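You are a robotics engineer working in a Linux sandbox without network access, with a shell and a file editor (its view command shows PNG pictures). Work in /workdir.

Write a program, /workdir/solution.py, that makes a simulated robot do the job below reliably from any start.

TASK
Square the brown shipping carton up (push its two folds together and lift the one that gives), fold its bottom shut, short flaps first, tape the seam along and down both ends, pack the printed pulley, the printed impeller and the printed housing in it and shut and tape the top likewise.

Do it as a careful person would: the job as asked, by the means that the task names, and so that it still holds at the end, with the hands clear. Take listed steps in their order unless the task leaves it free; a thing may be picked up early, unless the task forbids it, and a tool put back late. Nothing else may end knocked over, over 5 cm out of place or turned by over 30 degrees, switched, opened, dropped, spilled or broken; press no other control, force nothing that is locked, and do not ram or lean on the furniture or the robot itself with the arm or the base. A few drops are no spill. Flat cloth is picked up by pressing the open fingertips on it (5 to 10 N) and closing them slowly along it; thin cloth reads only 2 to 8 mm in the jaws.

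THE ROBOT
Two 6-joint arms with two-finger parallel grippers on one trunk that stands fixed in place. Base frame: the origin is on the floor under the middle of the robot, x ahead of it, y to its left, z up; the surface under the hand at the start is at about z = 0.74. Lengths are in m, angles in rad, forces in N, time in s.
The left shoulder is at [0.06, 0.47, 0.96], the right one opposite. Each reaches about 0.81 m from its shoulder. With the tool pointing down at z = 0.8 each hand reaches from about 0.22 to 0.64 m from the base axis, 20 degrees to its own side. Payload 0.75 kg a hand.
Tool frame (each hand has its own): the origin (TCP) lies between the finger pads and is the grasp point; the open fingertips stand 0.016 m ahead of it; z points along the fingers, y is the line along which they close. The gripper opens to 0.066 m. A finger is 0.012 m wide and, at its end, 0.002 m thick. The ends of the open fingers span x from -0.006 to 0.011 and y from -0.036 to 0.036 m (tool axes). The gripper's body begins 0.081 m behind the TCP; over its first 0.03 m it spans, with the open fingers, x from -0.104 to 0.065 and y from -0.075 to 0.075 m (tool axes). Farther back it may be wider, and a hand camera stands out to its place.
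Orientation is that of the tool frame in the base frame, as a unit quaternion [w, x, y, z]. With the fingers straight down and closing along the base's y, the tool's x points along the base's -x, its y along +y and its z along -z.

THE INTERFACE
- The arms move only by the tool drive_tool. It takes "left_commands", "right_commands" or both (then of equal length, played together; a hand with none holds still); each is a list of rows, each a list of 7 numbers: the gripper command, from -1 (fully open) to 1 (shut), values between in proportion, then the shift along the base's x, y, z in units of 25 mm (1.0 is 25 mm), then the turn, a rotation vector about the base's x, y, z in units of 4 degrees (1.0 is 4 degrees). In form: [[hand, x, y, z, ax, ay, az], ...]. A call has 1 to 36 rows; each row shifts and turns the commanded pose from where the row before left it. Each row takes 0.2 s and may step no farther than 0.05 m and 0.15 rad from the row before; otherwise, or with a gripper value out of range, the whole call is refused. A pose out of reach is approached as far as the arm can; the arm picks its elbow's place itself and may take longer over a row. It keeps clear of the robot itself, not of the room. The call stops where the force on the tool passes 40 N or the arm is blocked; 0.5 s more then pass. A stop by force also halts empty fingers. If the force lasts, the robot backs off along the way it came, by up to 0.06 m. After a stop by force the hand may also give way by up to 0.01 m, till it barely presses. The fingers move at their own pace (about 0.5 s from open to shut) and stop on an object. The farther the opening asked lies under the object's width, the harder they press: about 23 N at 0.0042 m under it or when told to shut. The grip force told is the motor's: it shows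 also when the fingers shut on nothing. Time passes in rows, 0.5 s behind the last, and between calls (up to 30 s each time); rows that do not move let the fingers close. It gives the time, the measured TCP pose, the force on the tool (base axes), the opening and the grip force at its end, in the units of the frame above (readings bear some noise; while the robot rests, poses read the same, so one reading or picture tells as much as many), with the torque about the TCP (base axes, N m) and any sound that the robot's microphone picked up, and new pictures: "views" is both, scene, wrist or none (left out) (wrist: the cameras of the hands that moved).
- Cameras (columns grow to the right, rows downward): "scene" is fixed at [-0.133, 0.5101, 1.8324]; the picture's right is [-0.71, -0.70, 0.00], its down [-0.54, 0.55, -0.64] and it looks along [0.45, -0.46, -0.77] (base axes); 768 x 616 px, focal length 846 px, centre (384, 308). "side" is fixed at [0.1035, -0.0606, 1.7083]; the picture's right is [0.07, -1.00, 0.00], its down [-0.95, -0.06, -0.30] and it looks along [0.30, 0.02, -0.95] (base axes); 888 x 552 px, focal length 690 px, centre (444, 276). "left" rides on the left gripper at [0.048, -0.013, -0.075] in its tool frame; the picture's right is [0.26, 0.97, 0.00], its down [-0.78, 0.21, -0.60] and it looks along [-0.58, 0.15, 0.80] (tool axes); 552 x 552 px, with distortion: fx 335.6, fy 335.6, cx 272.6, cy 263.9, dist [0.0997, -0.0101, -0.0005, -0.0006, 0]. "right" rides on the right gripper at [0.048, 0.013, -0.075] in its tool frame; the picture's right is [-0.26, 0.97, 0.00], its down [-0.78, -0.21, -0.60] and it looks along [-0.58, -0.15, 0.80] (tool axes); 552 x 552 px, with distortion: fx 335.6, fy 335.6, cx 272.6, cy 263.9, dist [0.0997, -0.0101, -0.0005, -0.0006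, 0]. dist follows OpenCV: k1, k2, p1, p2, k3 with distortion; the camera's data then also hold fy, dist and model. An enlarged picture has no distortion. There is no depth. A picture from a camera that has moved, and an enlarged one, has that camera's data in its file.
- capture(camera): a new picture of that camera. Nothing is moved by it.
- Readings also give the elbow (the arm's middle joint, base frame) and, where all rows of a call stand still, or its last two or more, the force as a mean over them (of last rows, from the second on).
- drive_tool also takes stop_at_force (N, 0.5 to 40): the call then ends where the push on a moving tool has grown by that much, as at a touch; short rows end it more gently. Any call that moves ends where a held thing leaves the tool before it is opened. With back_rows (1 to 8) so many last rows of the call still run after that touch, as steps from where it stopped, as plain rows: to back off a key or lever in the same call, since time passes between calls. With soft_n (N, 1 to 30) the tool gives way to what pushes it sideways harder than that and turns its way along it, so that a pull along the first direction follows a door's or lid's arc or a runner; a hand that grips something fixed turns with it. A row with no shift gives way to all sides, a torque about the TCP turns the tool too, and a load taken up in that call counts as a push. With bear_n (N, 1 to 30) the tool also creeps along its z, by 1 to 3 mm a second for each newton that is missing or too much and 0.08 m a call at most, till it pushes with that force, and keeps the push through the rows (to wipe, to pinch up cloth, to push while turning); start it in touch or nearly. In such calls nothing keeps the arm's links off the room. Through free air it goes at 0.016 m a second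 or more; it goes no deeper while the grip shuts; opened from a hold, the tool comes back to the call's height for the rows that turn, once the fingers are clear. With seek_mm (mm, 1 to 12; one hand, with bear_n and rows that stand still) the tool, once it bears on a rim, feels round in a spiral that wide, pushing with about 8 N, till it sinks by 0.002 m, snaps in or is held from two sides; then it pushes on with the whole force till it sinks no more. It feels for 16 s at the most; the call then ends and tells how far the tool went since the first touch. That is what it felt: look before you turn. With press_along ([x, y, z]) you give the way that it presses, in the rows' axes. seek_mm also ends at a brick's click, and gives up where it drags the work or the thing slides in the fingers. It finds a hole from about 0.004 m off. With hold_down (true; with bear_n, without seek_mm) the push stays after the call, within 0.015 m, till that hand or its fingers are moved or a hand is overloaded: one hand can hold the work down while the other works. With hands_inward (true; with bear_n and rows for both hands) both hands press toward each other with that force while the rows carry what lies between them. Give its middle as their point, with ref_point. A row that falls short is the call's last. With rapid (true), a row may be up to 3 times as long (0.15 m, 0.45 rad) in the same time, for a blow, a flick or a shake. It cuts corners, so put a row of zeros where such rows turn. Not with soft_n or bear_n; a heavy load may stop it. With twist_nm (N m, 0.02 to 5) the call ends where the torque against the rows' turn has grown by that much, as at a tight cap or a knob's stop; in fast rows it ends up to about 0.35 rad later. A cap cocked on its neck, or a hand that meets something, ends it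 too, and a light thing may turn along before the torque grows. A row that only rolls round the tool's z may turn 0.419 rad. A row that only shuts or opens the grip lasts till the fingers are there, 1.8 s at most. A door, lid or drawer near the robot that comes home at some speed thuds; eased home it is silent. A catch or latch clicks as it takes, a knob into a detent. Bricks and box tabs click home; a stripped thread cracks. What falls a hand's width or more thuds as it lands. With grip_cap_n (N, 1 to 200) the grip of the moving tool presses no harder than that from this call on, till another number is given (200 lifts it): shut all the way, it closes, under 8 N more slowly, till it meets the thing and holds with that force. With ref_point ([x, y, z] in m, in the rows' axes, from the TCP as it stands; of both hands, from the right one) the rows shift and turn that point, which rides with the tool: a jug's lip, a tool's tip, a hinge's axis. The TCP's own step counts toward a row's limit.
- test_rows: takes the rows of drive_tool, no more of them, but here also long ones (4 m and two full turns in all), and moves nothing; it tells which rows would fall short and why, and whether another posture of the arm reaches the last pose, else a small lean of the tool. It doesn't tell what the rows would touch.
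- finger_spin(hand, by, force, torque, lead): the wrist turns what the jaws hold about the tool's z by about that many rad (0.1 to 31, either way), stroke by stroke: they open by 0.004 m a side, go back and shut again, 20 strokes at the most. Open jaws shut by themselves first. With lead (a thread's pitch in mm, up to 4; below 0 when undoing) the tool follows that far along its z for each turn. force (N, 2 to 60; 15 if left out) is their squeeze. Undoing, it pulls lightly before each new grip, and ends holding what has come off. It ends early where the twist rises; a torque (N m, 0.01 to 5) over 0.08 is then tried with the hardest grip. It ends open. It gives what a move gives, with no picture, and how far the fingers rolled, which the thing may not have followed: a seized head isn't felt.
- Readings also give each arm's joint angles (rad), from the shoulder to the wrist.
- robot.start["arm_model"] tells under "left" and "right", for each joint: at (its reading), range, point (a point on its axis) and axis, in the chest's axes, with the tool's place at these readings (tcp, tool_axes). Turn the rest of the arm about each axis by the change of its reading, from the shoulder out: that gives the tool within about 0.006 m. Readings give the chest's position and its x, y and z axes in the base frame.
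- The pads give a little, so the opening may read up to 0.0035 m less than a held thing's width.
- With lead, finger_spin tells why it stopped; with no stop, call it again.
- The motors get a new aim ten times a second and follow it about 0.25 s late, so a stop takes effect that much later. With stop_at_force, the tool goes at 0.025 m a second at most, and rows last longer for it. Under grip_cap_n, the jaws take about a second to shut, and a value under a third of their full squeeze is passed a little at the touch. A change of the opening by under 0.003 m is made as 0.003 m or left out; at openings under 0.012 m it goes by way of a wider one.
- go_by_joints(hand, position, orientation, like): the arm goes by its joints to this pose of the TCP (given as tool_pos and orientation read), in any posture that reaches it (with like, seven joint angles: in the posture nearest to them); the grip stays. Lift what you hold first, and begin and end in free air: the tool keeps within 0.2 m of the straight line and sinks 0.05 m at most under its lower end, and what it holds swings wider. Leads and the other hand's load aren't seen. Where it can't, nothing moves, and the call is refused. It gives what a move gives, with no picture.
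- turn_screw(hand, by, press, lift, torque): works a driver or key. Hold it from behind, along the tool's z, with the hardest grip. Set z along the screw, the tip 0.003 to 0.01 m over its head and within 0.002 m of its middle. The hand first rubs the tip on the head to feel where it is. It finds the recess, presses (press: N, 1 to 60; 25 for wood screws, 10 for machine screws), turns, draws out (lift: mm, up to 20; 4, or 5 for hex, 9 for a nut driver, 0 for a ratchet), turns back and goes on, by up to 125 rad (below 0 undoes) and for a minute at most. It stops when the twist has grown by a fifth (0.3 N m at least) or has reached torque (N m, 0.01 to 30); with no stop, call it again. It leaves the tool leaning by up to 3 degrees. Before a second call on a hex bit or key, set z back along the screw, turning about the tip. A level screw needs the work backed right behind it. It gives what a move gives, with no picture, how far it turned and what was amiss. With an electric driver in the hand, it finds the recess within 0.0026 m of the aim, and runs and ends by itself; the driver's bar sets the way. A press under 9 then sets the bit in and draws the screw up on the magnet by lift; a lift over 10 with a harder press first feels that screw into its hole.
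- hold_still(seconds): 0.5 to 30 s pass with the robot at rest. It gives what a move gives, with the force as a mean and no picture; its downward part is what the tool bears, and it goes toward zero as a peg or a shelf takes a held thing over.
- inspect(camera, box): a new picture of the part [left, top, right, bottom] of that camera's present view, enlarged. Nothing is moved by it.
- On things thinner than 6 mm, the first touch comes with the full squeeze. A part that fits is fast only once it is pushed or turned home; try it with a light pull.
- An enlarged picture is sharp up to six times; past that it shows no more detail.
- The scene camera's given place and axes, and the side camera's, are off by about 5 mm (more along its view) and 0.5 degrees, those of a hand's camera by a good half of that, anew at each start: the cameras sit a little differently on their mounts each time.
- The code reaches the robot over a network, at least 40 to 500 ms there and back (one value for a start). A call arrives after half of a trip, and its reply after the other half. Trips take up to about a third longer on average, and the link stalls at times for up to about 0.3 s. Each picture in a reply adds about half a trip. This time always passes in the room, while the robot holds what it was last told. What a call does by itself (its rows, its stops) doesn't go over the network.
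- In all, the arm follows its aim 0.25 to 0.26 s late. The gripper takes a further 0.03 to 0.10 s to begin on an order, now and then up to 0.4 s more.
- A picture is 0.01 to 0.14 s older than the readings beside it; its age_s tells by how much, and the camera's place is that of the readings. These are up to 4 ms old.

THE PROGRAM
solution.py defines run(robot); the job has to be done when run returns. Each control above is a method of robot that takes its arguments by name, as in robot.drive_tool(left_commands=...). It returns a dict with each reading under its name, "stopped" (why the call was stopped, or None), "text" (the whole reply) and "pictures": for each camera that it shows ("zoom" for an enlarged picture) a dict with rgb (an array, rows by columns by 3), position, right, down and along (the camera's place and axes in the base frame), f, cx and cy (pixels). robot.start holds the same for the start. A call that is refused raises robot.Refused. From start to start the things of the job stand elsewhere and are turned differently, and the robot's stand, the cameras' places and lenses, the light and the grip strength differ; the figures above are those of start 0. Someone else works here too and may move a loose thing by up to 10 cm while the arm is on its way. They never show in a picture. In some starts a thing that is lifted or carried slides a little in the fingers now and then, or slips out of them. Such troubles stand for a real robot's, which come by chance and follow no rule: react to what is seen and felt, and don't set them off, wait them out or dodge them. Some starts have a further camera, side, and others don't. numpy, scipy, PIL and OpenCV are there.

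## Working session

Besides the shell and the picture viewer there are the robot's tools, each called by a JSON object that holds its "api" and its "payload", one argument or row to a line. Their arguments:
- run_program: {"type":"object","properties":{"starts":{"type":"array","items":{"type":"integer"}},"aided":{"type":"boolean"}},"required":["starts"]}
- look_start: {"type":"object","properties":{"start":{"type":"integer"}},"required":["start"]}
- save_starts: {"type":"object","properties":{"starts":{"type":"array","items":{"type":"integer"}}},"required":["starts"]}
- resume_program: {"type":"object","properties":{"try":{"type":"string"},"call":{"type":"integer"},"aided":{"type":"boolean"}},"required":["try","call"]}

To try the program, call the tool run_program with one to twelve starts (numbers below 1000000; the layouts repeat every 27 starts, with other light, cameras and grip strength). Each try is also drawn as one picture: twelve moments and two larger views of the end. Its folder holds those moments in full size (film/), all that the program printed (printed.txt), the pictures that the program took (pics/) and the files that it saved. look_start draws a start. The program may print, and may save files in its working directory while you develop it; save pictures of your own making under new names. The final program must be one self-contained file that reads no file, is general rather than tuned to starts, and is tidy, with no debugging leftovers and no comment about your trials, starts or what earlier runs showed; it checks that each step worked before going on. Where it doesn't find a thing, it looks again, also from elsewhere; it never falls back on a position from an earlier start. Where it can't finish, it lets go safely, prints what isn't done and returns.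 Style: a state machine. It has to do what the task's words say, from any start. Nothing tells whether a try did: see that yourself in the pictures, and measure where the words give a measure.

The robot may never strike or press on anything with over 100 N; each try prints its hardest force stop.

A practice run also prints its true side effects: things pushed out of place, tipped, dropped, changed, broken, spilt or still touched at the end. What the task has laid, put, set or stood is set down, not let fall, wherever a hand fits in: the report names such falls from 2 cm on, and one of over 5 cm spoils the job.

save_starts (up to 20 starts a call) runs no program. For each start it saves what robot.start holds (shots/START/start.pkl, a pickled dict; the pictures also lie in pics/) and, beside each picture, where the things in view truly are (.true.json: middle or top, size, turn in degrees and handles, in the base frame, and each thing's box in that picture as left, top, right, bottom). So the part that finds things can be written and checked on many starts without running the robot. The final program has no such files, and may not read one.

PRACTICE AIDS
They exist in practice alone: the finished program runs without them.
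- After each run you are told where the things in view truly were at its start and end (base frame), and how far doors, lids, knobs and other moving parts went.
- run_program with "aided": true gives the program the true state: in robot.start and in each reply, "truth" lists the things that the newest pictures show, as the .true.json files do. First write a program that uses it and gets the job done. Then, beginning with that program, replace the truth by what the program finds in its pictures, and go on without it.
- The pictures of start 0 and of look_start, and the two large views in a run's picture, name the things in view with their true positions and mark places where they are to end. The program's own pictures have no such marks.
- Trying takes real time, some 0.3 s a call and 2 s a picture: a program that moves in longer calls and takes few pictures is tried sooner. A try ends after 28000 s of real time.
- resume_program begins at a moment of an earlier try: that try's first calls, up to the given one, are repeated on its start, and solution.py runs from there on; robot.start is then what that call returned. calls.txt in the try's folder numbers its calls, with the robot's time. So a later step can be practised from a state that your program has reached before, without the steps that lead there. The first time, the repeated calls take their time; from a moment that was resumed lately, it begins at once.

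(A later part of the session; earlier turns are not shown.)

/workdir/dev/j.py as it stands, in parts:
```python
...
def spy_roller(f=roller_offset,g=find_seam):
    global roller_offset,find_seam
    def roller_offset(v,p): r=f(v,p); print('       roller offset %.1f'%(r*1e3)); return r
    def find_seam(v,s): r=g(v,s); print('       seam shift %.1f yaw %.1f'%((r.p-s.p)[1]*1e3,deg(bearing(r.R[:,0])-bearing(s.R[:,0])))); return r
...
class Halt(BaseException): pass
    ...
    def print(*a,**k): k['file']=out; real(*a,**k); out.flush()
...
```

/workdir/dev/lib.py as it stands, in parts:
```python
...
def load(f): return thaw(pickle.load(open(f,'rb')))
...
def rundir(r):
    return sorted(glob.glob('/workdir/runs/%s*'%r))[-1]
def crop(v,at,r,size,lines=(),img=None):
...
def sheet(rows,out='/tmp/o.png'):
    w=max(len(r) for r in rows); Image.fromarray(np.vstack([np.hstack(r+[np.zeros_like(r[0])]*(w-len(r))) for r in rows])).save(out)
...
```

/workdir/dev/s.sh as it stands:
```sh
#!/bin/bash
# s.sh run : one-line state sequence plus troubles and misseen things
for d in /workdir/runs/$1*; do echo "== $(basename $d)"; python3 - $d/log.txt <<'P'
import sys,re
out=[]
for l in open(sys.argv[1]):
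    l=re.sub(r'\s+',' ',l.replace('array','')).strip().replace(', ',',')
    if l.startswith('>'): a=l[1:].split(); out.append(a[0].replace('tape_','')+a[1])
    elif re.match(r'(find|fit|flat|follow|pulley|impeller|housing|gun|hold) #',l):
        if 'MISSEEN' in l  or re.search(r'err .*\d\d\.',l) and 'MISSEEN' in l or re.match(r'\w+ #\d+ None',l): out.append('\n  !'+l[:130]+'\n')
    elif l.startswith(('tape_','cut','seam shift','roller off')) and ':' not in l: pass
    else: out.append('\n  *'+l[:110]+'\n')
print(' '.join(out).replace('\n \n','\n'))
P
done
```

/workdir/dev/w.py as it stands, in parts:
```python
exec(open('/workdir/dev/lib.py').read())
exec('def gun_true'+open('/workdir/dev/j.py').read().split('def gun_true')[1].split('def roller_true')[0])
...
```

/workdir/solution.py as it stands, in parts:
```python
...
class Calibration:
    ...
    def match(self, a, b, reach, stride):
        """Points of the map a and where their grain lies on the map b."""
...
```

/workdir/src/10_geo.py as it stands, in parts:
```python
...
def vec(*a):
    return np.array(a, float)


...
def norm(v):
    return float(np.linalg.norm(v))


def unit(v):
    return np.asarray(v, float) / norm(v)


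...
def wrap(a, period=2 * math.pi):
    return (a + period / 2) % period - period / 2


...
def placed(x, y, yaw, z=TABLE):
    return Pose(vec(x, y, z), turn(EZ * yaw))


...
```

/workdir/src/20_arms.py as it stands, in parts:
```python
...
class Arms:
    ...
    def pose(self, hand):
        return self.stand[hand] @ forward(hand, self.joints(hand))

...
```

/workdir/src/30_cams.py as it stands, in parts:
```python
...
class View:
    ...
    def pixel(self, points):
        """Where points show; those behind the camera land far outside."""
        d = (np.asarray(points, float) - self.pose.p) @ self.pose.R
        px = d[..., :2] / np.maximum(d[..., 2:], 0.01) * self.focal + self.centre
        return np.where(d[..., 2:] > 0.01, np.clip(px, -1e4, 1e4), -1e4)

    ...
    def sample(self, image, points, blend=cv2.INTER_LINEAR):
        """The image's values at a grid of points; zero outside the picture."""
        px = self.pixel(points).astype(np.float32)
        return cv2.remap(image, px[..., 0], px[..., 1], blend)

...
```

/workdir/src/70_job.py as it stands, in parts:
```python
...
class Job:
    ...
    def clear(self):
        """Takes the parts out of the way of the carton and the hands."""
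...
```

{"api": "run_program", "payload": {
  "starts": [242,243,245,250,259,263]
}}

```text
start 242: the program ran to its end; ended at 1050 s after 622 calls; force stops 0; side effects: none; picture: runs/074_start242/film.png
truly, at the start (base frame, m): brown shipping carton middle [0.424, -0.158, 0.742], turned -90.0 degrees; printed pulley middle [0.506, 0.098, 0.755], turned 5.0 degrees; brown shipping carton inside top [0.38, -0.158, 0.818], turned -90.0 degrees; printed impeller middle [0.331, 0.008, 0.754], turned -113.0 degrees; printed housing middle [0.42, 0.157, 0.757], turned 8.0 degrees; brown shipping carton back wall middle [0.423, -0.308, 0.751], turned to 178.0 degrees (shut 90.0, open 0.0); brown shipping carton back top flap middle [0.512, -0.309, 0.751], turned to 0.0 degrees (shut 90.0, open 0.0); brown shipping carton back bottom flap middle [0.334, -0.308, 0.751], turned to 0.0 degrees (shut 90.0, open 0.0); brown shipping carton right bottom flap middle [0.338, -0.343, 0.744], turned to -0.0 degrees (shut 90.0, open 0.0); blue tape gun middle [0.478, -0.516, 0.769], turned 20.0 degrees; brown shipping carton front top flap middle [0.513, -0.159, 0.742], turned to 0.0 degrees (shut 90.0, open 0.0); brown shipping carton left wall middle [0.424, -0.123, 0.748], turned to 2.0 degrees (shut 90.0, open 0.0); brown shipping carton front bottom flap middle [0.335, -0.158, 0.742], turned to 0.0 degrees (shut 90.0, open 0.0); brown shipping carton left top flap middle [0.509, -0.124, 0.748], turned to 0.0 degrees (shut 90.0, open 0.0); brown shipping carton left bottom flap middle [0.339, -0.123, 0.748], turned to 0.0 degrees (shut 90.0, open 0.0); leaflet middle [0.727, -0.14, 0.873], turned -85.0 degrees
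truly, at the end (base frame, m): brown shipping carton middle [0.387, 0.038, 0.793], turned 0.0 degrees; extruder cover middle [0.49, 0.58, 0.831], turned -90.0 degrees; blue tape gun middle [0.488, -0.516, 0.769], turned 18.0 degrees
truly, parts that move: brown shipping carton back wall turns from 90 (shut) to 0 (open) degrees: 178 at the start, 45 to 178 on the way, 92.6 at the end; brown shipping carton back top flap turns from 90 (shut) to 0 (open) degrees: 0 at the start, -93.4 to 90.3 on the way, 90 at the end; brown shipping carton back bottom flap turns from 90 (shut) to 0 (open) degrees: 0 at the start, 0 to 90.4 on the way, 89.8 at the end; brown shipping carton right bottom flap turns from 90 (shut) to 0 (open) degrees: -0 at the start, -0 to 172 on the way, 89.7 at the end; brown shipping carton front top flap turns from 90 (shut) to 0 (open) degrees: 0 at the start, -90.7 to 90.4 on the way, 90.3 at the end; brown shipping carton left wall turns from 90 (shut) to 0 (open) degrees: 2 at the start, 2 to 135 on the way, 87.4 at the end; brown shipping carton front bottom flap turns from 90 (shut) to 0 (open) degrees: 0 at the start, -1 to 90.4 on the way, 89.9 at the end; brown shipping carton left top flap turns from 90 (shut) to 0 (open) degrees: 0 at the start, -0.4 to 167.7 on the way, 90.2 at the end
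END finish #622 t=1050 troubles 0

start 243: the program ran to its end; ended at 1057 s after 602 calls; force stops 0; side effects: none; picture: runs/074_start243/film.png
truly, at the start (base frame, m): brown shipping carton middle [0.401, -0.113, 0.742], turned -81.0 degrees; printed pulley middle [0.512, 0.267, 0.755], turned -21.0 degrees; brown shipping carton inside top [0.357, -0.119, 0.818], turned -81.0 degrees; printed impeller middle [0.464, 0.101, 0.754], turned -113.0 degrees; printed housing middle [0.661, 0.212, 0.757], turned -10.0 degrees; brown shipping carton back wall middle [0.424, -0.261, 0.751], turned to 178.0 degrees (shut 90.0, open 0.0); brown shipping carton back bottom flap middle [0.336, -0.274, 0.751], turned to 0.0 degrees (shut 90.0, open 0.0); brown shipping carton front bottom flap middle [0.313, -0.126, 0.742], turned to 0.0 degrees (shut 90.0, open 0.0); brown shipping carton left wall middle [0.395, -0.078, 0.748], turned to 2.0 degrees (shut 90.0, open 0.0); brown shipping carton left bottom flap middle [0.312, -0.091, 0.748], turned to 0.0 degrees (shut 90.0, open 0.0); brown shipping carton right wall middle [0.429, -0.296, 0.744], turned to 2.0 degrees (shut 90.0, open 0.0); brown shipping carton right bottom flap middle [0.345, -0.308, 0.744], turned to -0.0 degrees (shut 90.0, open 0.0); brown shipping carton back top flap middle [0.511, -0.247, 0.751], turned to 0.0 degrees (shut 90.0, open 0.0); brown shipping carton front top flap middle [0.489, -0.099, 0.742], turned to 0.0 degrees (shut 90.0, open 0.0); brown shipping carton left top flap middle [0.479, -0.065, 0.748], turned to 0.0 degrees (shut 90.0, open 0.0); brown shipping carton right top flap middle [0.513, -0.283, 0.744], turned to -0.0 degrees (shut 90.0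, open 0.0)
truly, at the end (base frame, m): brown shipping carton middle [0.377, 0.034, 0.793], turned 1.0 degrees; blue tape gun middle [0.434, -0.454, 0.769], turned 11.0 degrees; thumb nut middle [0.474, 0.637, 0.834], turned -90.0 degrees; idler lever middle [0.472, 0.678, 0.811], turned -90.0 degrees; extruder cover middle [0.49, 0.68, 0.831], turned -90.0 degrees; worn drive gear middle [0.49, 0.68, 0.808], turned 90.0 degrees; red scrap tray middle [0.54, 0.43, 0.754], turned -90.0 degrees
truly, parts that move: brown shipping carton back wall turns from 90 (shut) to 0 (open) degrees: 178 at the start, 45 to 178 on the way, 92.6 at the end; brown shipping carton back bottom flap turns from 90 (shut) to 0 (open) degrees: 0 at the start, 0 to 90.4 on the way, 89.8 at the end; brown shipping carton front bottom flap turns from 90 (shut) to 0 (open) degrees: 0 at the start, -0.9 to 90.4 on the way, 89.9 at the end; brown shipping carton left wall turns from 90 (shut) to 0 (open) degrees: 2 at the start, 2 to 135 on the way, 87.4 at the end; brown shipping carton left bottom flap turns from 90 (shut) to 0 (open) degrees: 0 at the start, 0 to 171.5 on the way, 89.7 at the end; brown shipping carton right wall turns from 90 (shut) to 0 (open) degrees: 2 at the start, 2 to 135 on the way, 87.4 at the end; brown shipping carton right bottom flap turns from 90 (shut) to 0 (open) degrees: -0 at the start, -0 to 170.8 on the way, 89.7 at the end; brown shipping carton back top flap turns from 90 (shut) to 0 (open) degrees: 0 at the start, -92.9 to 90.3 on the way, 90.1 at the end
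END finish #602 t=1057 troubles 0

start 245: the program ran to its end; ended at 886 s after 600 calls; force stops 0; side effects: none; picture: runs/074_start245/film.png
truly, at the start (base frame, m): brown shipping carton middle [0.371, -0.084, 0.742], turned -113.0 degrees; printed pulley middle [0.502, 0.217, 0.755], turned 21.0 degrees; brown shipping carton inside top [0.33, -0.067, 0.818], turned -113.0 degrees; printed impeller middle [0.377, 0.141, 0.754], turned -66.0 degrees; printed housing middle [0.481, 0.116, 0.757], turned 53.0 degrees; brown shipping carton left wall middle [0.385, -0.052, 0.748], turned to 2.0 degrees (shut 90.0, open 0.0); brown shipping carton left top flap middle [0.463, -0.085, 0.748], turned to 0.0 degrees (shut 90.0, open 0.0); brown shipping carton front top flap middle [0.453, -0.119, 0.742], turned to 0.0 degrees (shut 90.0, open 0.0); brown shipping carton back wall middle [0.313, -0.222, 0.751], turned to 178.0 degrees (shut 90.0, open 0.0); brown shipping carton left bottom flap middle [0.307, -0.019, 0.748], turned to 0.0 degrees (shut 90.0, open 0.0); brown shipping carton back top flap middle [0.395, -0.257, 0.751], turned to 0.0 degrees (shut 90.0, open 0.0); brown shipping carton front bottom flap middle [0.29, -0.05, 0.742], turned to 0.0 degrees (shut 90.0, open 0.0); brown shipping carton right wall middle [0.299, -0.255, 0.744], turned to 2.0 degrees (shut 90.0, open 0.0); brown shipping carton right top flap middle [0.378, -0.288, 0.744], turned to -0.0 degrees (shut 90.0, open 0.0); brown shipping carton back bottom flap middle [0.231, -0.188, 0.751], turned to 0.0 degrees (shut 90.0, open 0.0); brown shipping carton right bottom flap middle [0.221, -0.222, 0.744], turned to -0.0 degrees (shut 90.0, open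 0.0)
truly, at the end (base frame, m): brown shipping carton middle [0.379, 0.029, 0.793], turned 0.0 degrees; blue tape gun middle [0.453, -0.46, 0.769], turned 6.0 degrees; red scrap tray middle [0.49, 0.38, 0.754], turned -90.0 degrees
truly, parts that move: brown shipping carton left wall turns from 90 (shut) to 0 (open) degrees: 2 at the start, 2 to 135 on the way, 87.5 at the end; brown shipping carton left top flap turns from 90 (shut) to 0 (open) degrees: 0 at the start, -1.3 to 170.8 on the way, 90 at the end; brown shipping carton front top flap turns from 90 (shut) to 0 (open) degrees: 0 at the start, -91.3 to 90.4 on the way, 90.3 at the end; brown shipping carton back wall turns from 90 (shut) to 0 (open) degrees: 178 at the start, 45 to 178 on the way, 92.5 at the end; brown shipping carton left bottom flap turns from 90 (shut) to 0 (open) degrees: 0 at the start, 0 to 172 on the way, 89.8 at the end; brown shipping carton back top flap turns from 90 (shut) to 0 (open) degrees: 0 at the start, -91.1 to 90.3 on the way, 90.1 at the end; brown shipping carton front bottom flap turns from 90 (shut) to 0 (open) degrees: 0 at the start, -0.9 to 90.4 on the way, 90 at the end; brown shipping carton right wall turns from 90 (shut) to 0 (open) degrees: 2 at the start, 2 to 91.2 on the way, 87.5 at the end
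END finish #600 t=886 troubles 0

start 250: the program ran to its end; ended at 948 s after 658 calls; force stops 0; side effects: none; picture: runs/074_start250/film.png
truly, at the start (base frame, m): brown shipping carton middle [0.38, -0.184, 0.742], turned -110.0 degrees; printed pulley middle [0.32, 0.052, 0.755], turned -162.0 degrees; brown shipping carton inside top [0.338, -0.169, 0.818], turned -110.0 degrees; printed impeller middle [0.424, 0.144, 0.754], turned 61.0 degrees; printed housing middle [0.417, 0.045, 0.757], turned 117.0 degrees; brown shipping carton back top flap middle [0.414, -0.355, 0.751], turned to 0.0 degrees (shut 90.0, open 0.0); blue tape gun middle [0.439, -0.512, 0.769], turned 19.0 degrees; brown shipping carton front top flap middle [0.464, -0.214, 0.742], turned to 0.0 degrees (shut 90.0, open 0.0); brown shipping carton back wall middle [0.33, -0.325, 0.751], turned to 178.0 degrees (shut 90.0, open 0.0); brown shipping carton left top flap middle [0.472, -0.179, 0.748], turned to 0.0 degrees (shut 90.0, open 0.0); brown shipping carton left wall middle [0.392, -0.151, 0.748], turned to 2.0 degrees (shut 90.0, open 0.0); leaflet middle [0.678, -0.141, 0.873], turned -77.0 degrees; brown shipping carton back bottom flap middle [0.246, -0.295, 0.751], turned to 0.0 degrees (shut 90.0, open 0.0); brown shipping carton front bottom flap middle [0.297, -0.154, 0.742], turned to 0.0 degrees (shut 90.0, open 0.0); brown shipping carton left bottom flap middle [0.312, -0.122, 0.748], turned to 0.0 degrees (shut 90.0, open 0.0); red scrap tray middle [0.49, 0.33, 0.754], turned -90.0 degrees
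truly, at the end (base frame, m): brown shipping carton middle [0.389, -0.123, 0.793], turned -178.0 degrees; extruder cover middle [0.44, 0.58, 0.831], turned -90.0 degrees; blue tape gun middle [0.448, -0.514, 0.769], turned 18.0 degrees; red scrap tray middle [0.49, 0.33, 0.754], turned -90.0 degrees
truly, parts that move: brown shipping carton back top flap turns from 90 (shut) to 0 (open) degrees: 0 at the start, -93.5 to 90.4 on the way, 90.3 at the end; brown shipping carton front top flap turns from 90 (shut) to 0 (open) degrees: 0 at the start, -91.1 to 90.3 on the way, 90.2 at the end; brown shipping carton back wall turns from 90 (shut) to 0 (open) degrees: 178 at the start, 45 to 178 on the way, 91.9 at the end; brown shipping carton left top flap turns from 90 (shut) to 0 (open) degrees: 0 at the start, -1.1 to 165.9 on the way, 90.1 at the end; brown shipping carton left wall turns from 90 (shut) to 0 (open) degrees: 2 at the start, 2 to 135 on the way, 88.1 at the end; brown shipping carton back bottom flap turns from 90 (shut) to 0 (open) degrees: 0 at the start, -0.4 to 90.3 on the way, 89.8 at the end; brown shipping carton front bottom flap turns from 90 (shut) to 0 (open) degrees: 0 at the start, 0 to 90.4 on the way, 90 at the end; brown shipping carton left bottom flap turns from 90 (shut) to 0 (open) degrees: 0 at the start, 0 to 170.2 on the way, 89.7 at the end
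END finish #658 t=948 troubles 0

start 259: the program ran to its end; ended at 977 s after 599 calls; force stops 0; side effects: none; picture: runs/074_start259/film.png
truly, at the start (base frame, m): brown shipping carton middle [0.452, -0.123, 0.742], turned -88.0 degrees; printed pulley middle [0.392, 0.04, 0.755], turned 150.0 degrees; brown shipping carton inside top [0.407, -0.125, 0.818], turned -88.0 degrees; printed impeller middle [0.521, 0.154, 0.754], turned -56.0 degrees; printed housing middle [0.356, 0.186, 0.757], turned 173.0 degrees; brown shipping carton left bottom flap middle [0.365, -0.091, 0.748], turned to 0.0 degrees (shut 90.0, open 0.0); brown shipping carton front bottom flap middle [0.363, -0.126, 0.742], turned to 0.0 degrees (shut 90.0, open 0.0); brown shipping carton back bottom flap middle [0.368, -0.276, 0.751], turned to 0.0 degrees (shut 90.0, open 0.0); brown shipping carton left wall middle [0.45, -0.088, 0.748], turned to 2.0 degrees (shut 90.0, open 0.0); brown shipping carton right bottom flap middle [0.374, -0.311, 0.744], turned to -0.0 degrees (shut 90.0, open 0.0); brown shipping carton back wall middle [0.457, -0.273, 0.751], turned to 178.0 degrees (shut 90.0, open 0.0); brown shipping carton right wall middle [0.459, -0.308, 0.744], turned to 2.0 degrees (shut 90.0, open 0.0); brown shipping carton left top flap middle [0.535, -0.085, 0.748], turned to 0.0 degrees (shut 90.0, open 0.0); brown shipping carton front top flap middle [0.54, -0.12, 0.742], turned to 0.0 degrees (shut 90.0, open 0.0); brown shipping carton back top flap middle [0.546, -0.27, 0.751], turned to 0.0 degrees (shut 90.0, open 0.0); brown shipping carton right top flap middle [0.543, -0.305, 0.744], turned to -0.0 degrees (shut 90.0, open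 0.0)
truly, at the end (base frame, m): brown shipping carton middle [0.38, 0.027, 0.793], turned 0.0 degrees; blue tape gun middle [0.454, -0.499, 0.769], turned 8.0 degrees; red scrap tray middle [0.49, 0.38, 0.754], turned -90.0 degrees
truly, parts that move: brown shipping carton left bottom flap turns from 90 (shut) to 0 (open) degrees: 0 at the start, 0 to 171.3 on the way, 89.8 at the end; brown shipping carton front bottom flap turns from 90 (shut) to 0 (open) degrees: 0 at the start, -0.2 to 90.4 on the way, 90 at the end; brown shipping carton back bottom flap turns from 90 (shut) to 0 (open) degrees: 0 at the start, 0 to 90.3 on the way, 89.8 at the end; brown shipping carton left wall turns from 90 (shut) to 0 (open) degrees: 2 at the start, 2 to 135 on the way, 87.4 at the end; brown shipping carton right bottom flap turns from 90 (shut) to 0 (open) degrees: -0 at the start, -0 to 170.7 on the way, 89.7 at the end; brown shipping carton back wall turns from 90 (shut) to 0 (open) degrees: 178 at the start, 45 to 178 on the way, 92.6 at the end; brown shipping carton right wall turns from 90 (shut) to 0 (open) degrees: 2 at the start, 2 to 135 on the way, 87.4 at the end; brown shipping carton left top flap turns from 90 (shut) to 0 (open) degrees: 0 at the start, 0 to 169 on the way, 90 at the end
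END finish #599 t=977 troubles 0

start 263: the program ran to its end; ended at 956 s after 613 calls; force stops 0; side effects: none; picture: runs/074_start263/film.png
truly, at the start (base frame, m): brown shipping carton middle [0.411, -0.175, 0.742], turned -103.0 degrees; printed pulley middle [0.44, 0.018, 0.755], turned 73.0 degrees; brown shipping carton inside top [0.368, -0.165, 0.818], turned -103.0 degrees; printed impeller middle [0.344, 0.138, 0.754], turned -154.0 degrees; printed housing middle [0.474, 0.145, 0.757], turned 75.0 degrees; brown shipping carton left wall middle [0.419, -0.141, 0.748], turned to 2.0 degrees (shut 90.0, open 0.0); brown shipping carton left bottom flap middle [0.336, -0.121, 0.748], turned to 0.0 degrees (shut 90.0, open 0.0); brown shipping carton front bottom flap middle [0.325, -0.155, 0.742], turned to 0.0 degrees (shut 90.0, open 0.0); brown shipping carton back wall middle [0.377, -0.321, 0.751], turned to 178.0 degrees (shut 90.0, open 0.0); brown shipping carton left top flap middle [0.502, -0.16, 0.748], turned to 0.0 degrees (shut 90.0, open 0.0); brown shipping carton back bottom flap middle [0.29, -0.301, 0.751], turned to 0.0 degrees (shut 90.0, open 0.0); brown shipping carton front top flap middle [0.498, -0.195, 0.742], turned to 0.0 degrees (shut 90.0, open 0.0); brown shipping carton right wall middle [0.369, -0.355, 0.744], turned to 2.0 degrees (shut 90.0, open 0.0); brown shipping carton back top flap middle [0.463, -0.341, 0.751], turned to 0.0 degrees (shut 90.0, open 0.0); brown shipping carton right bottom flap middle [0.286, -0.336, 0.744], turned to -0.0 degrees (shut 90.0, open 0.0); brown shipping carton right top flap middle [0.452, -0.374, 0.744], turned to -0.0 degrees (shut 90.0, open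 0.0)
truly, at the end (base frame, m): brown shipping carton middle [0.38, 0.026, 0.793], turned 0.0 degrees; thumb nut middle [0.474, 0.537, 0.834], turned -90.0 degrees; idler lever middle [0.472, 0.578, 0.811], turned -90.0 degrees; extruder cover middle [0.49, 0.58, 0.831], turned -90.0 degrees; blue tape gun middle [0.465, -0.54, 0.769], turned 7.0 degrees
truly, parts that move: brown shipping carton left wall turns from 90 (shut) to 0 (open) degrees: 2 at the start, 2 to 135 on the way, 87.5 at the end; brown shipping carton left bottom flap turns from 90 (shut) to 0 (open) degrees: 0 at the start, 0 to 170.4 on the way, 89.8 at the end; brown shipping carton front bottom flap turns from 90 (shut) to 0 (open) degrees: 0 at the start, 0 to 90.4 on the way, 90 at the end; brown shipping carton back wall turns from 90 (shut) to 0 (open) degrees: 178 at the start, 45 to 178 on the way, 92.5 at the end; brown shipping carton left top flap turns from 90 (shut) to 0 (open) degrees: 0 at the start, 0 to 166.1 on the way, 90 at the end; brown shipping carton back bottom flap turns from 90 (shut) to 0 (open) degrees: 0 at the start, 0 to 90.3 on the way, 89.9 at the end; brown shipping carton front top flap turns from 90 (shut) to 0 (open) degrees: 0 at the start, -90.8 to 90.4 on the way, 90.3 at the end; brown shipping carton right wall turns from 90 (shut) to 0 (open) degrees: 2 at the start, 2 to 92.6 on the way, 87.5 at the end
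END finish #613 t=956 troubles 0
```

```bash
cd /workdir; dev/s.sh 074
```

```text
== 074_start242
calibrate#0 survey#11 clear#36 lay#100 square_up#114 roll#146 fold_short#165 turn#183 fold_long#197 take_gun#218 far_wall#239 seam#248 near_wall#277 cut#303 return_gun#313 roll#328 spread#347 pack#364 pack#393 pack#421 turn#451 fold_short#465 turn#483 fold_long#497 take_gun#518 far_wall#540 seam#549 near_wall#578 cut#591 return_gun#606 finish#621 
  *The carton is packed and taped shut.
  *END #622 t=1050 cpu=74 mem=502

== 074_start243
calibrate#0 survey#11 clear#36 lay#101 square_up#117 roll#148 fold_short#167 turn#185 fold_long#199 take_gun#221 far_wall#243 seam#252 near_wall#280 cut#293 return_gun#303 roll#318 spread#337 pack#354 pack#379 pack#409 turn#437 fold_short#451 turn#469 fold_long#483 take_gun#505 far_wall#527 seam#536 near_wall#564 cut#577 return_gun#586 finish#601 
  *The carton is packed and taped shut.
  *END #602 t=1057 cpu=74 mem=502

== 074_start245
calibrate#0 survey#11 clear#36 lay#98 square_up#113 roll#144 fold_short#163 turn#181 fold_long#195 take_gun#217 far_wall#237 seam#246 near_wall#274 cut#287 return_gun#302 roll#317 spread#336 pack#353 pack#378 pack#405 turn#435 fold_short#449 turn#467 fold_long#481 take_gun#503 far_wall#523 seam#532 near_wall#561 cut#574 return_gun#584 finish#599 
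  *The carton is packed and taped shut.
  *END #600 t=886 cpu=72 mem=502

== 074_start250
calibrate#0 survey#11 clear#36 lay#98 lay#113 square_up#128 roll#158 fold_short#177 turn#195 fold_long#209 take_gun#231 far_wall#250 seam#259 near_wall#287 cut#326 return_gun#336 roll#351 spread#370 pack#387 pack#415 pack#442 turn#469 fold_short#483 turn#501 fold_long#515 take_gun#537 far_wall#557 seam#566 near_wall#594 cut#633 return_gun#642 finish#657 
  *The carton is packed and taped shut.
  *END #658 t=948 cpu=75 mem=505

== 074_start259
calibrate#0 survey#11 clear#36 lay#97 square_up#113 roll#143 fold_short#162 turn#180 fold_long#194 take_gun#216 far_wall#236 seam#245 near_wall#274 cut#287 return_gun#297 roll#312 spread#331 pack#347 pack#375 pack#405 turn#433 fold_short#447 turn#465 fold_long#479 take_gun#501 far_wall#522 seam#531 near_wall#560 cut#573 return_gun#583 finish#598 
  *The carton is packed and taped shut.
  *END #599 t=977 cpu=73 mem=502

== 074_start263
calibrate#0 survey#11 clear#36 lay#98 lay#113 square_up#129 roll#160 fold_short#179 turn#197 fold_long#211 take_gun#231 far_wall#252 seam#261 near_wall#291 cut#304 return_gun#314 roll#329 spread#348 pack#364 pack#391 pack#418 turn#448 fold_short#462 turn#480 fold_long#494 take_gun#515 far_wall#536 seam#545 near_wall#574 cut#587 return_gun#597 finish#612 
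  *The carton is packed and taped shut.
  *END #613 t=956 cpu=74 mem=503
```

```bash
cd /workdir; for r in 242 250 243 245 259 263; do echo == $r; grep -E "^ +(tape_|cut|roller off)" runs/074_start$r/log.txt | sed 's/tape_//; s/ \+/ /g; s/_wall//; s/roller offset/off/' | tr -d ' ' | tr '\n' ' '; echo; python - <<E
import pickle
L=pickle.load(open('runs/074_start$r/log.pkl','rb')); print('grip',max(l['r']['right_finger_force'] for l in L if l['state']=='tape_seam'))
E
done; ls runs/074_start250/film
```

```text
== 242
off-5.0 far.r..r..r. off-3.5 seam..r..r..r.r..r.r..r.r.r..r.r. near.r... near...r.. near.r...r near.r..r.. cut...S off-5.5 far.r.r...r. off-6.0 seam.r..r..r.r..r.r..r.r..r.r.r..r near.r.r.. near..r..r. cut..rS 
grip 23.3
== 250
off-8.0 far.r.r...r. off-3.5 seam.r..r.r..r.r..r.r..r.r..r.r..r near.r... near..... near.... near..... near.r.r.. near.r...r. cut...S off-7.0 far.r.r..r.. off-2.5 seam.r..r.r..r..r.r..r.r.r..r.r..r near.r.r.. near..... near.... near..... near.r.r.. near.r...r. cut..S 
grip 24.5
== 243
off0.0 far.r.r...r. off-1.5 seam.r..r..r.r..r.r..r.r.r..r.r..r near.r..r. near.r...r. cut...S off-9.5 far.r.r..r.. off-2.5 seam.r...r.r..r.r..r.r..r.r..r.r.r near.r... near.r.r... cut.r.S 
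grip 33.2
== 245
off-2.5 far.r..r..r. off2.5 seam.r..r..r.r.r..r.r..r.r..r.r..r near.r... near.r...r. cut..rS off-1.0 far...... far.r.r...r. off-0.5 seam.r..r..r.r..r.r..r.r..r.r..r.r near.r... near.r....r cut.r..S 
grip 33.3
== 259
off0.5 far.r..r.r.. off0.5 seam.r..r.r..r..r.r.r..r.r..r.r.r. near.r... near.r.r..r. cut.r..S off-4.5 far.r.r...r. off-0.5 seam.r..r..r..r.r.r..r.r..r.r..r.r near.r... near.r...r. cut...S 
grip 33.0
== 263
off0.5 far.r.r...r. off0.0 seam.r..r..r.r..r.r..r.r.r..r.r..r near.r... near.r...r. cut...S off-3.0 far.r.r..r.. off-2.0 seam.r...r.r..r.r.r..r.r..r.r..r.r near.r... near.r....r cut..r.S 
grip 33.0
00_0s.png
01_92s.png
02_146s.png
03_273s.png
04_395s.png
05_497s.png
06_602s.png
07_660s.png
08_717s.png
09_777s.png
10_871s.png
11_948s.png
```

View /workdir/runs/074_start250/film.png

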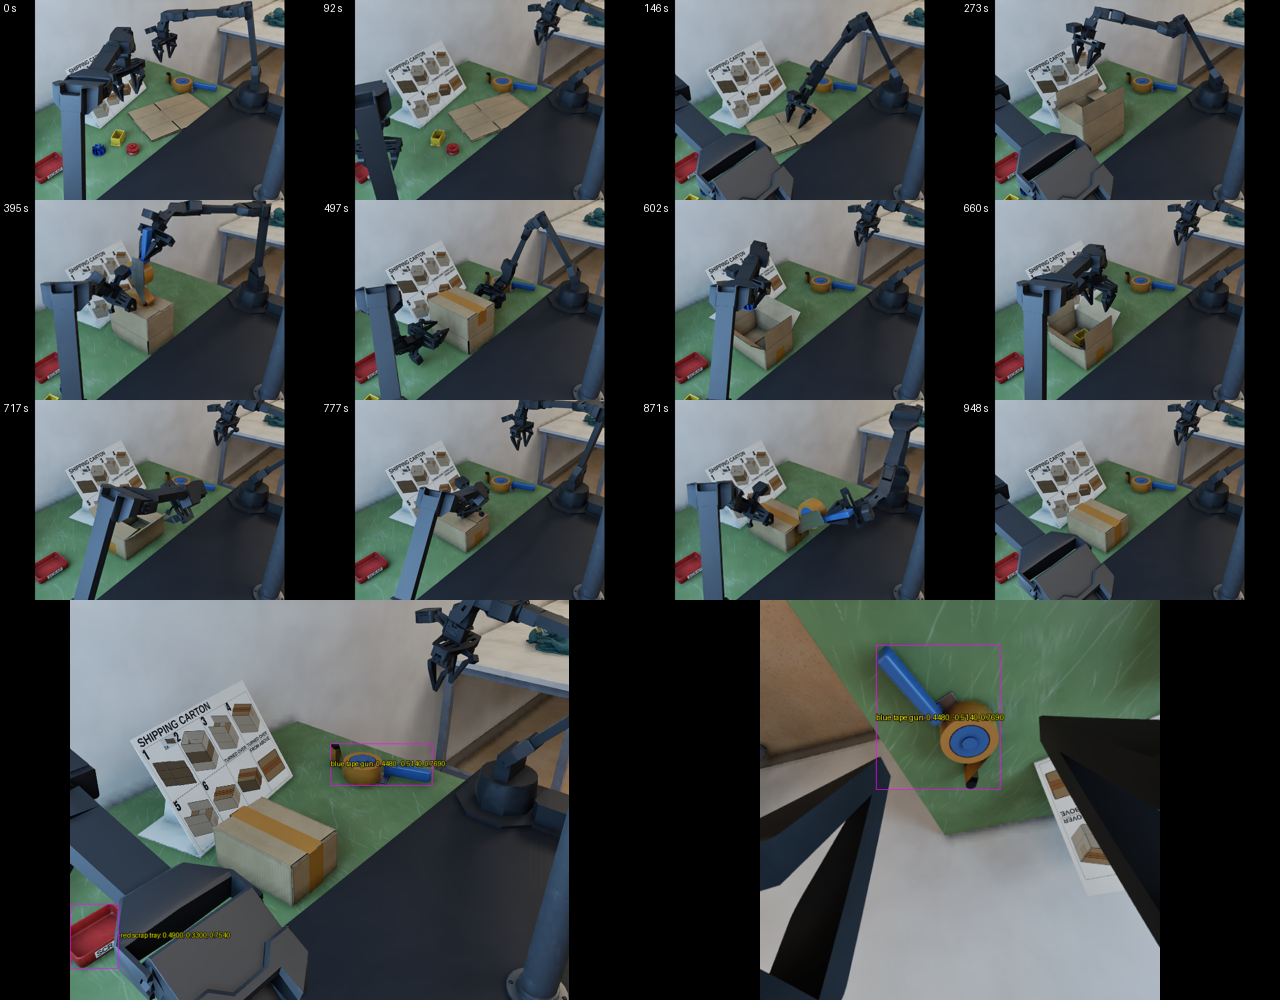

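```bash
cd /workdir; export OMP_NUM_THREADS=1; cat > /tmp/na.py <<'E'
import glob,pickle,re,numpy as np
for d in sorted(glob.glob('runs/069*')+glob.glob('runs/070*')):
    try: L=pickle.load(open(d+'/log.pkl','rb'))
    except Exception: continue
    g=[l['r']['right_finger_force'] for l in L if l['state']=='tape_seam']
    if not g: continue
    out=[]
    for l in open(d+'/log.txt'):
        m=re.match(r'\s+tape_(\w+) ',l)
        if m:
            t=np.array([list(map(int,x)) for x in re.findall(r'\((-?\d+),(-?\d+),(-?\d+)\)',l)])
            if len(t): out.append('%s%+d'%(m.group(1)[0],t[:,1].mean())+('' if m.group(1)[0]=='s' else '/%dr'%l.count('r ')) )
    na=re.search(r'NEAR_ASIDE = (.*?)#',open(d+'/solution.py').read())
    print(d[5:],'%.0f'%np.median(g),na and na.group(1),' '.join(out))
E
python /tmp/na.py
```

```text
069_start162 32 None f-12/3r s-14 f-9/0r f-2/4r s-4 n-3/1r n-9/2r f-6/4r s-9 n-10/0r n-15/1r n-18/0r n-22/0r n-27/0r n-22/0r n-26/0r n-50/0r n-54/0r n-30/0r n-36/0r
069_start164 32 None f-6/4r s-9 n-10/1r n-13/0r n-15/0r n-15/0r n-7/3r n-7/3r f+0/4r s+0 n+0/1r n-3/2r
069_start166 27 None f+3/3r s+0 n+0/2r n-2/2r f+3/3r s+0 n-1/2r n-4/2r
069_start167 32 None f+1/3r s-2 n+0/1r n-1/2r f-2/4r s-5 n-10/2r n-13/1r n-14/1r n-14/1r n-15/0r n-14/0r n-6/1r n-5/2r
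069_start170 31 None f+0/4r s+0 n-1/1r n-4/2r f-2/3r s-2 n-2/2r n-4/2r
070_start200 32 0.003, 0.0115   f+6/3r s+1 n+6/1r n+0/2r f+3/3r s+2 n+4/1r n-2/2r
070_start201 30 0.003, 0.0115   f+4/3r s+0 n+4/2r n+0/2r f+4/3r s+1 n+5/2r n+2/2r
070_start203 32 0.003, 0.0115   f+3/3r s+0 n-8/1r n-10/1r f+6/0r f+6/2r s+3 n-2/2r n-9/2r
070_start205 30 0.003, 0.0115   f+5/3r f-3/9r f+8/3r f+4/8r f+4/3r f-1/7r f+5/3r s+1 n+7/1r n+0/3r
070_start207 20 0.003, 0.0115   f+5/3r s+1 n+1/1r n+0/2r f+6/1r f+3/2r s+2 n+3/2r n+0/2r
070_start208 27 0.003, 0.0115   f+4/3r s+0 n+2/1r n-2/2r f+4/0r f+5/2r s+2 n+2/2r n-1/2r
```

```bash
cd /workdir; export OMP_NUM_THREADS=1; grep -h "tape_near_wall [-.]" runs/070_start20[0178]/log.txt | sed 's/ *tape_near_wall//' | cut -c1-150; cat > /tmp/wall.py <<'E'
exec(open('/workdir/dev/lib.py').read())
rows=[]
for d in sorted(glob.glob('runs/%s*'%sys.argv[1])):
    fs=sorted(glob.glob(d+'/cfind_*.pkl')); D=[load(f) for f in fs]; row=[]
    picks=[x for x in D if x['result'] and x['result'].taped]; picks=[picks[0],picks[1],picks[-1]]
    for x in picks:
        C=x['result']; S=placed(*C.pose.p[:2],wrap(C.yaw,math.pi),C.pose.p[2])
        for side in (-1,1):
            c=S@vec(side*.1135,0,0); n=S.R[:,0]*side
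            vs=[v for v in x['views'] if ((v.pixel(c)>0)&(v.pixel(c)<v.size)).all() and v.sample(v.clear(),c[None,None])[0,0]>.5]
            v=max(vs,key=lambda v:unit(v.pose.p-c)@n/norm(v.pose.p-c)*v.focal[0],default=None)
            if v is None or unit(v.pose.p-c)@n<.08: row.append(np.zeros((150,200,3),np.uint8)); continue
            y,z=np.meshgrid(np.linspace(-.08,.08,200)*side,np.linspace(.06,-.06,150)); im=v.sample(v.rgb,S@np.stack([0*y+side*.1135,y,z],-1))
            im=np.clip(im*(130/max(im[30:120].mean(),10)),0,255).astype(np.uint8); im[75,:25]=255; cv2.putText(im,d[-3:]+' '+v.name[:2],(2,146),0,.4,(255,255,255)); row.append(im)
    rows.append(row)
sheet(rows)
E
python /tmp/wall.py 074
```

```text
 -20(-129,8,-18)r . . -2(-129,5,-9)
 -16(-128,0,-27)r . . -38(-127,-1,-48)r .
 -20(-129,5,-19)r . . -2(-122,3,2)r
 -16(-127,-1,-17)r . .r -38(-126,-4,-41) .r
 -20(-130,7,-23)r .r . -2(-130,1,-10)
 -16(-128,2,-25)r . . -38(-129,-1,-51)r .
 -20(-128,6,-27)r .r . -2(-128,4,-5)
 -16(-127,2,-26)r . . -38(-127,3,-45)r .
 -20(-129,4,-32)r . . -2(-128,-1,-19)r
 -16(-128,1,-32)r . .r -38(-128,-1,-58) .
 -20(-128,6,-30)r . .r -2(-127,1,-13)
 -16(-128,1,-31)r . .r -38(-130,-1,-54) .rS
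 -20(-128,7,-22)r . . -2(-127,-2,-12)
 -16(-127,-2,-27)r . .r -38(-127,-3,-52) .
 -20(-128,5,-28)r . .r -2(-127,-1,-13)
 -16(-127,-1,-31)r . .r -38(-127,-2,-51) .rS
```

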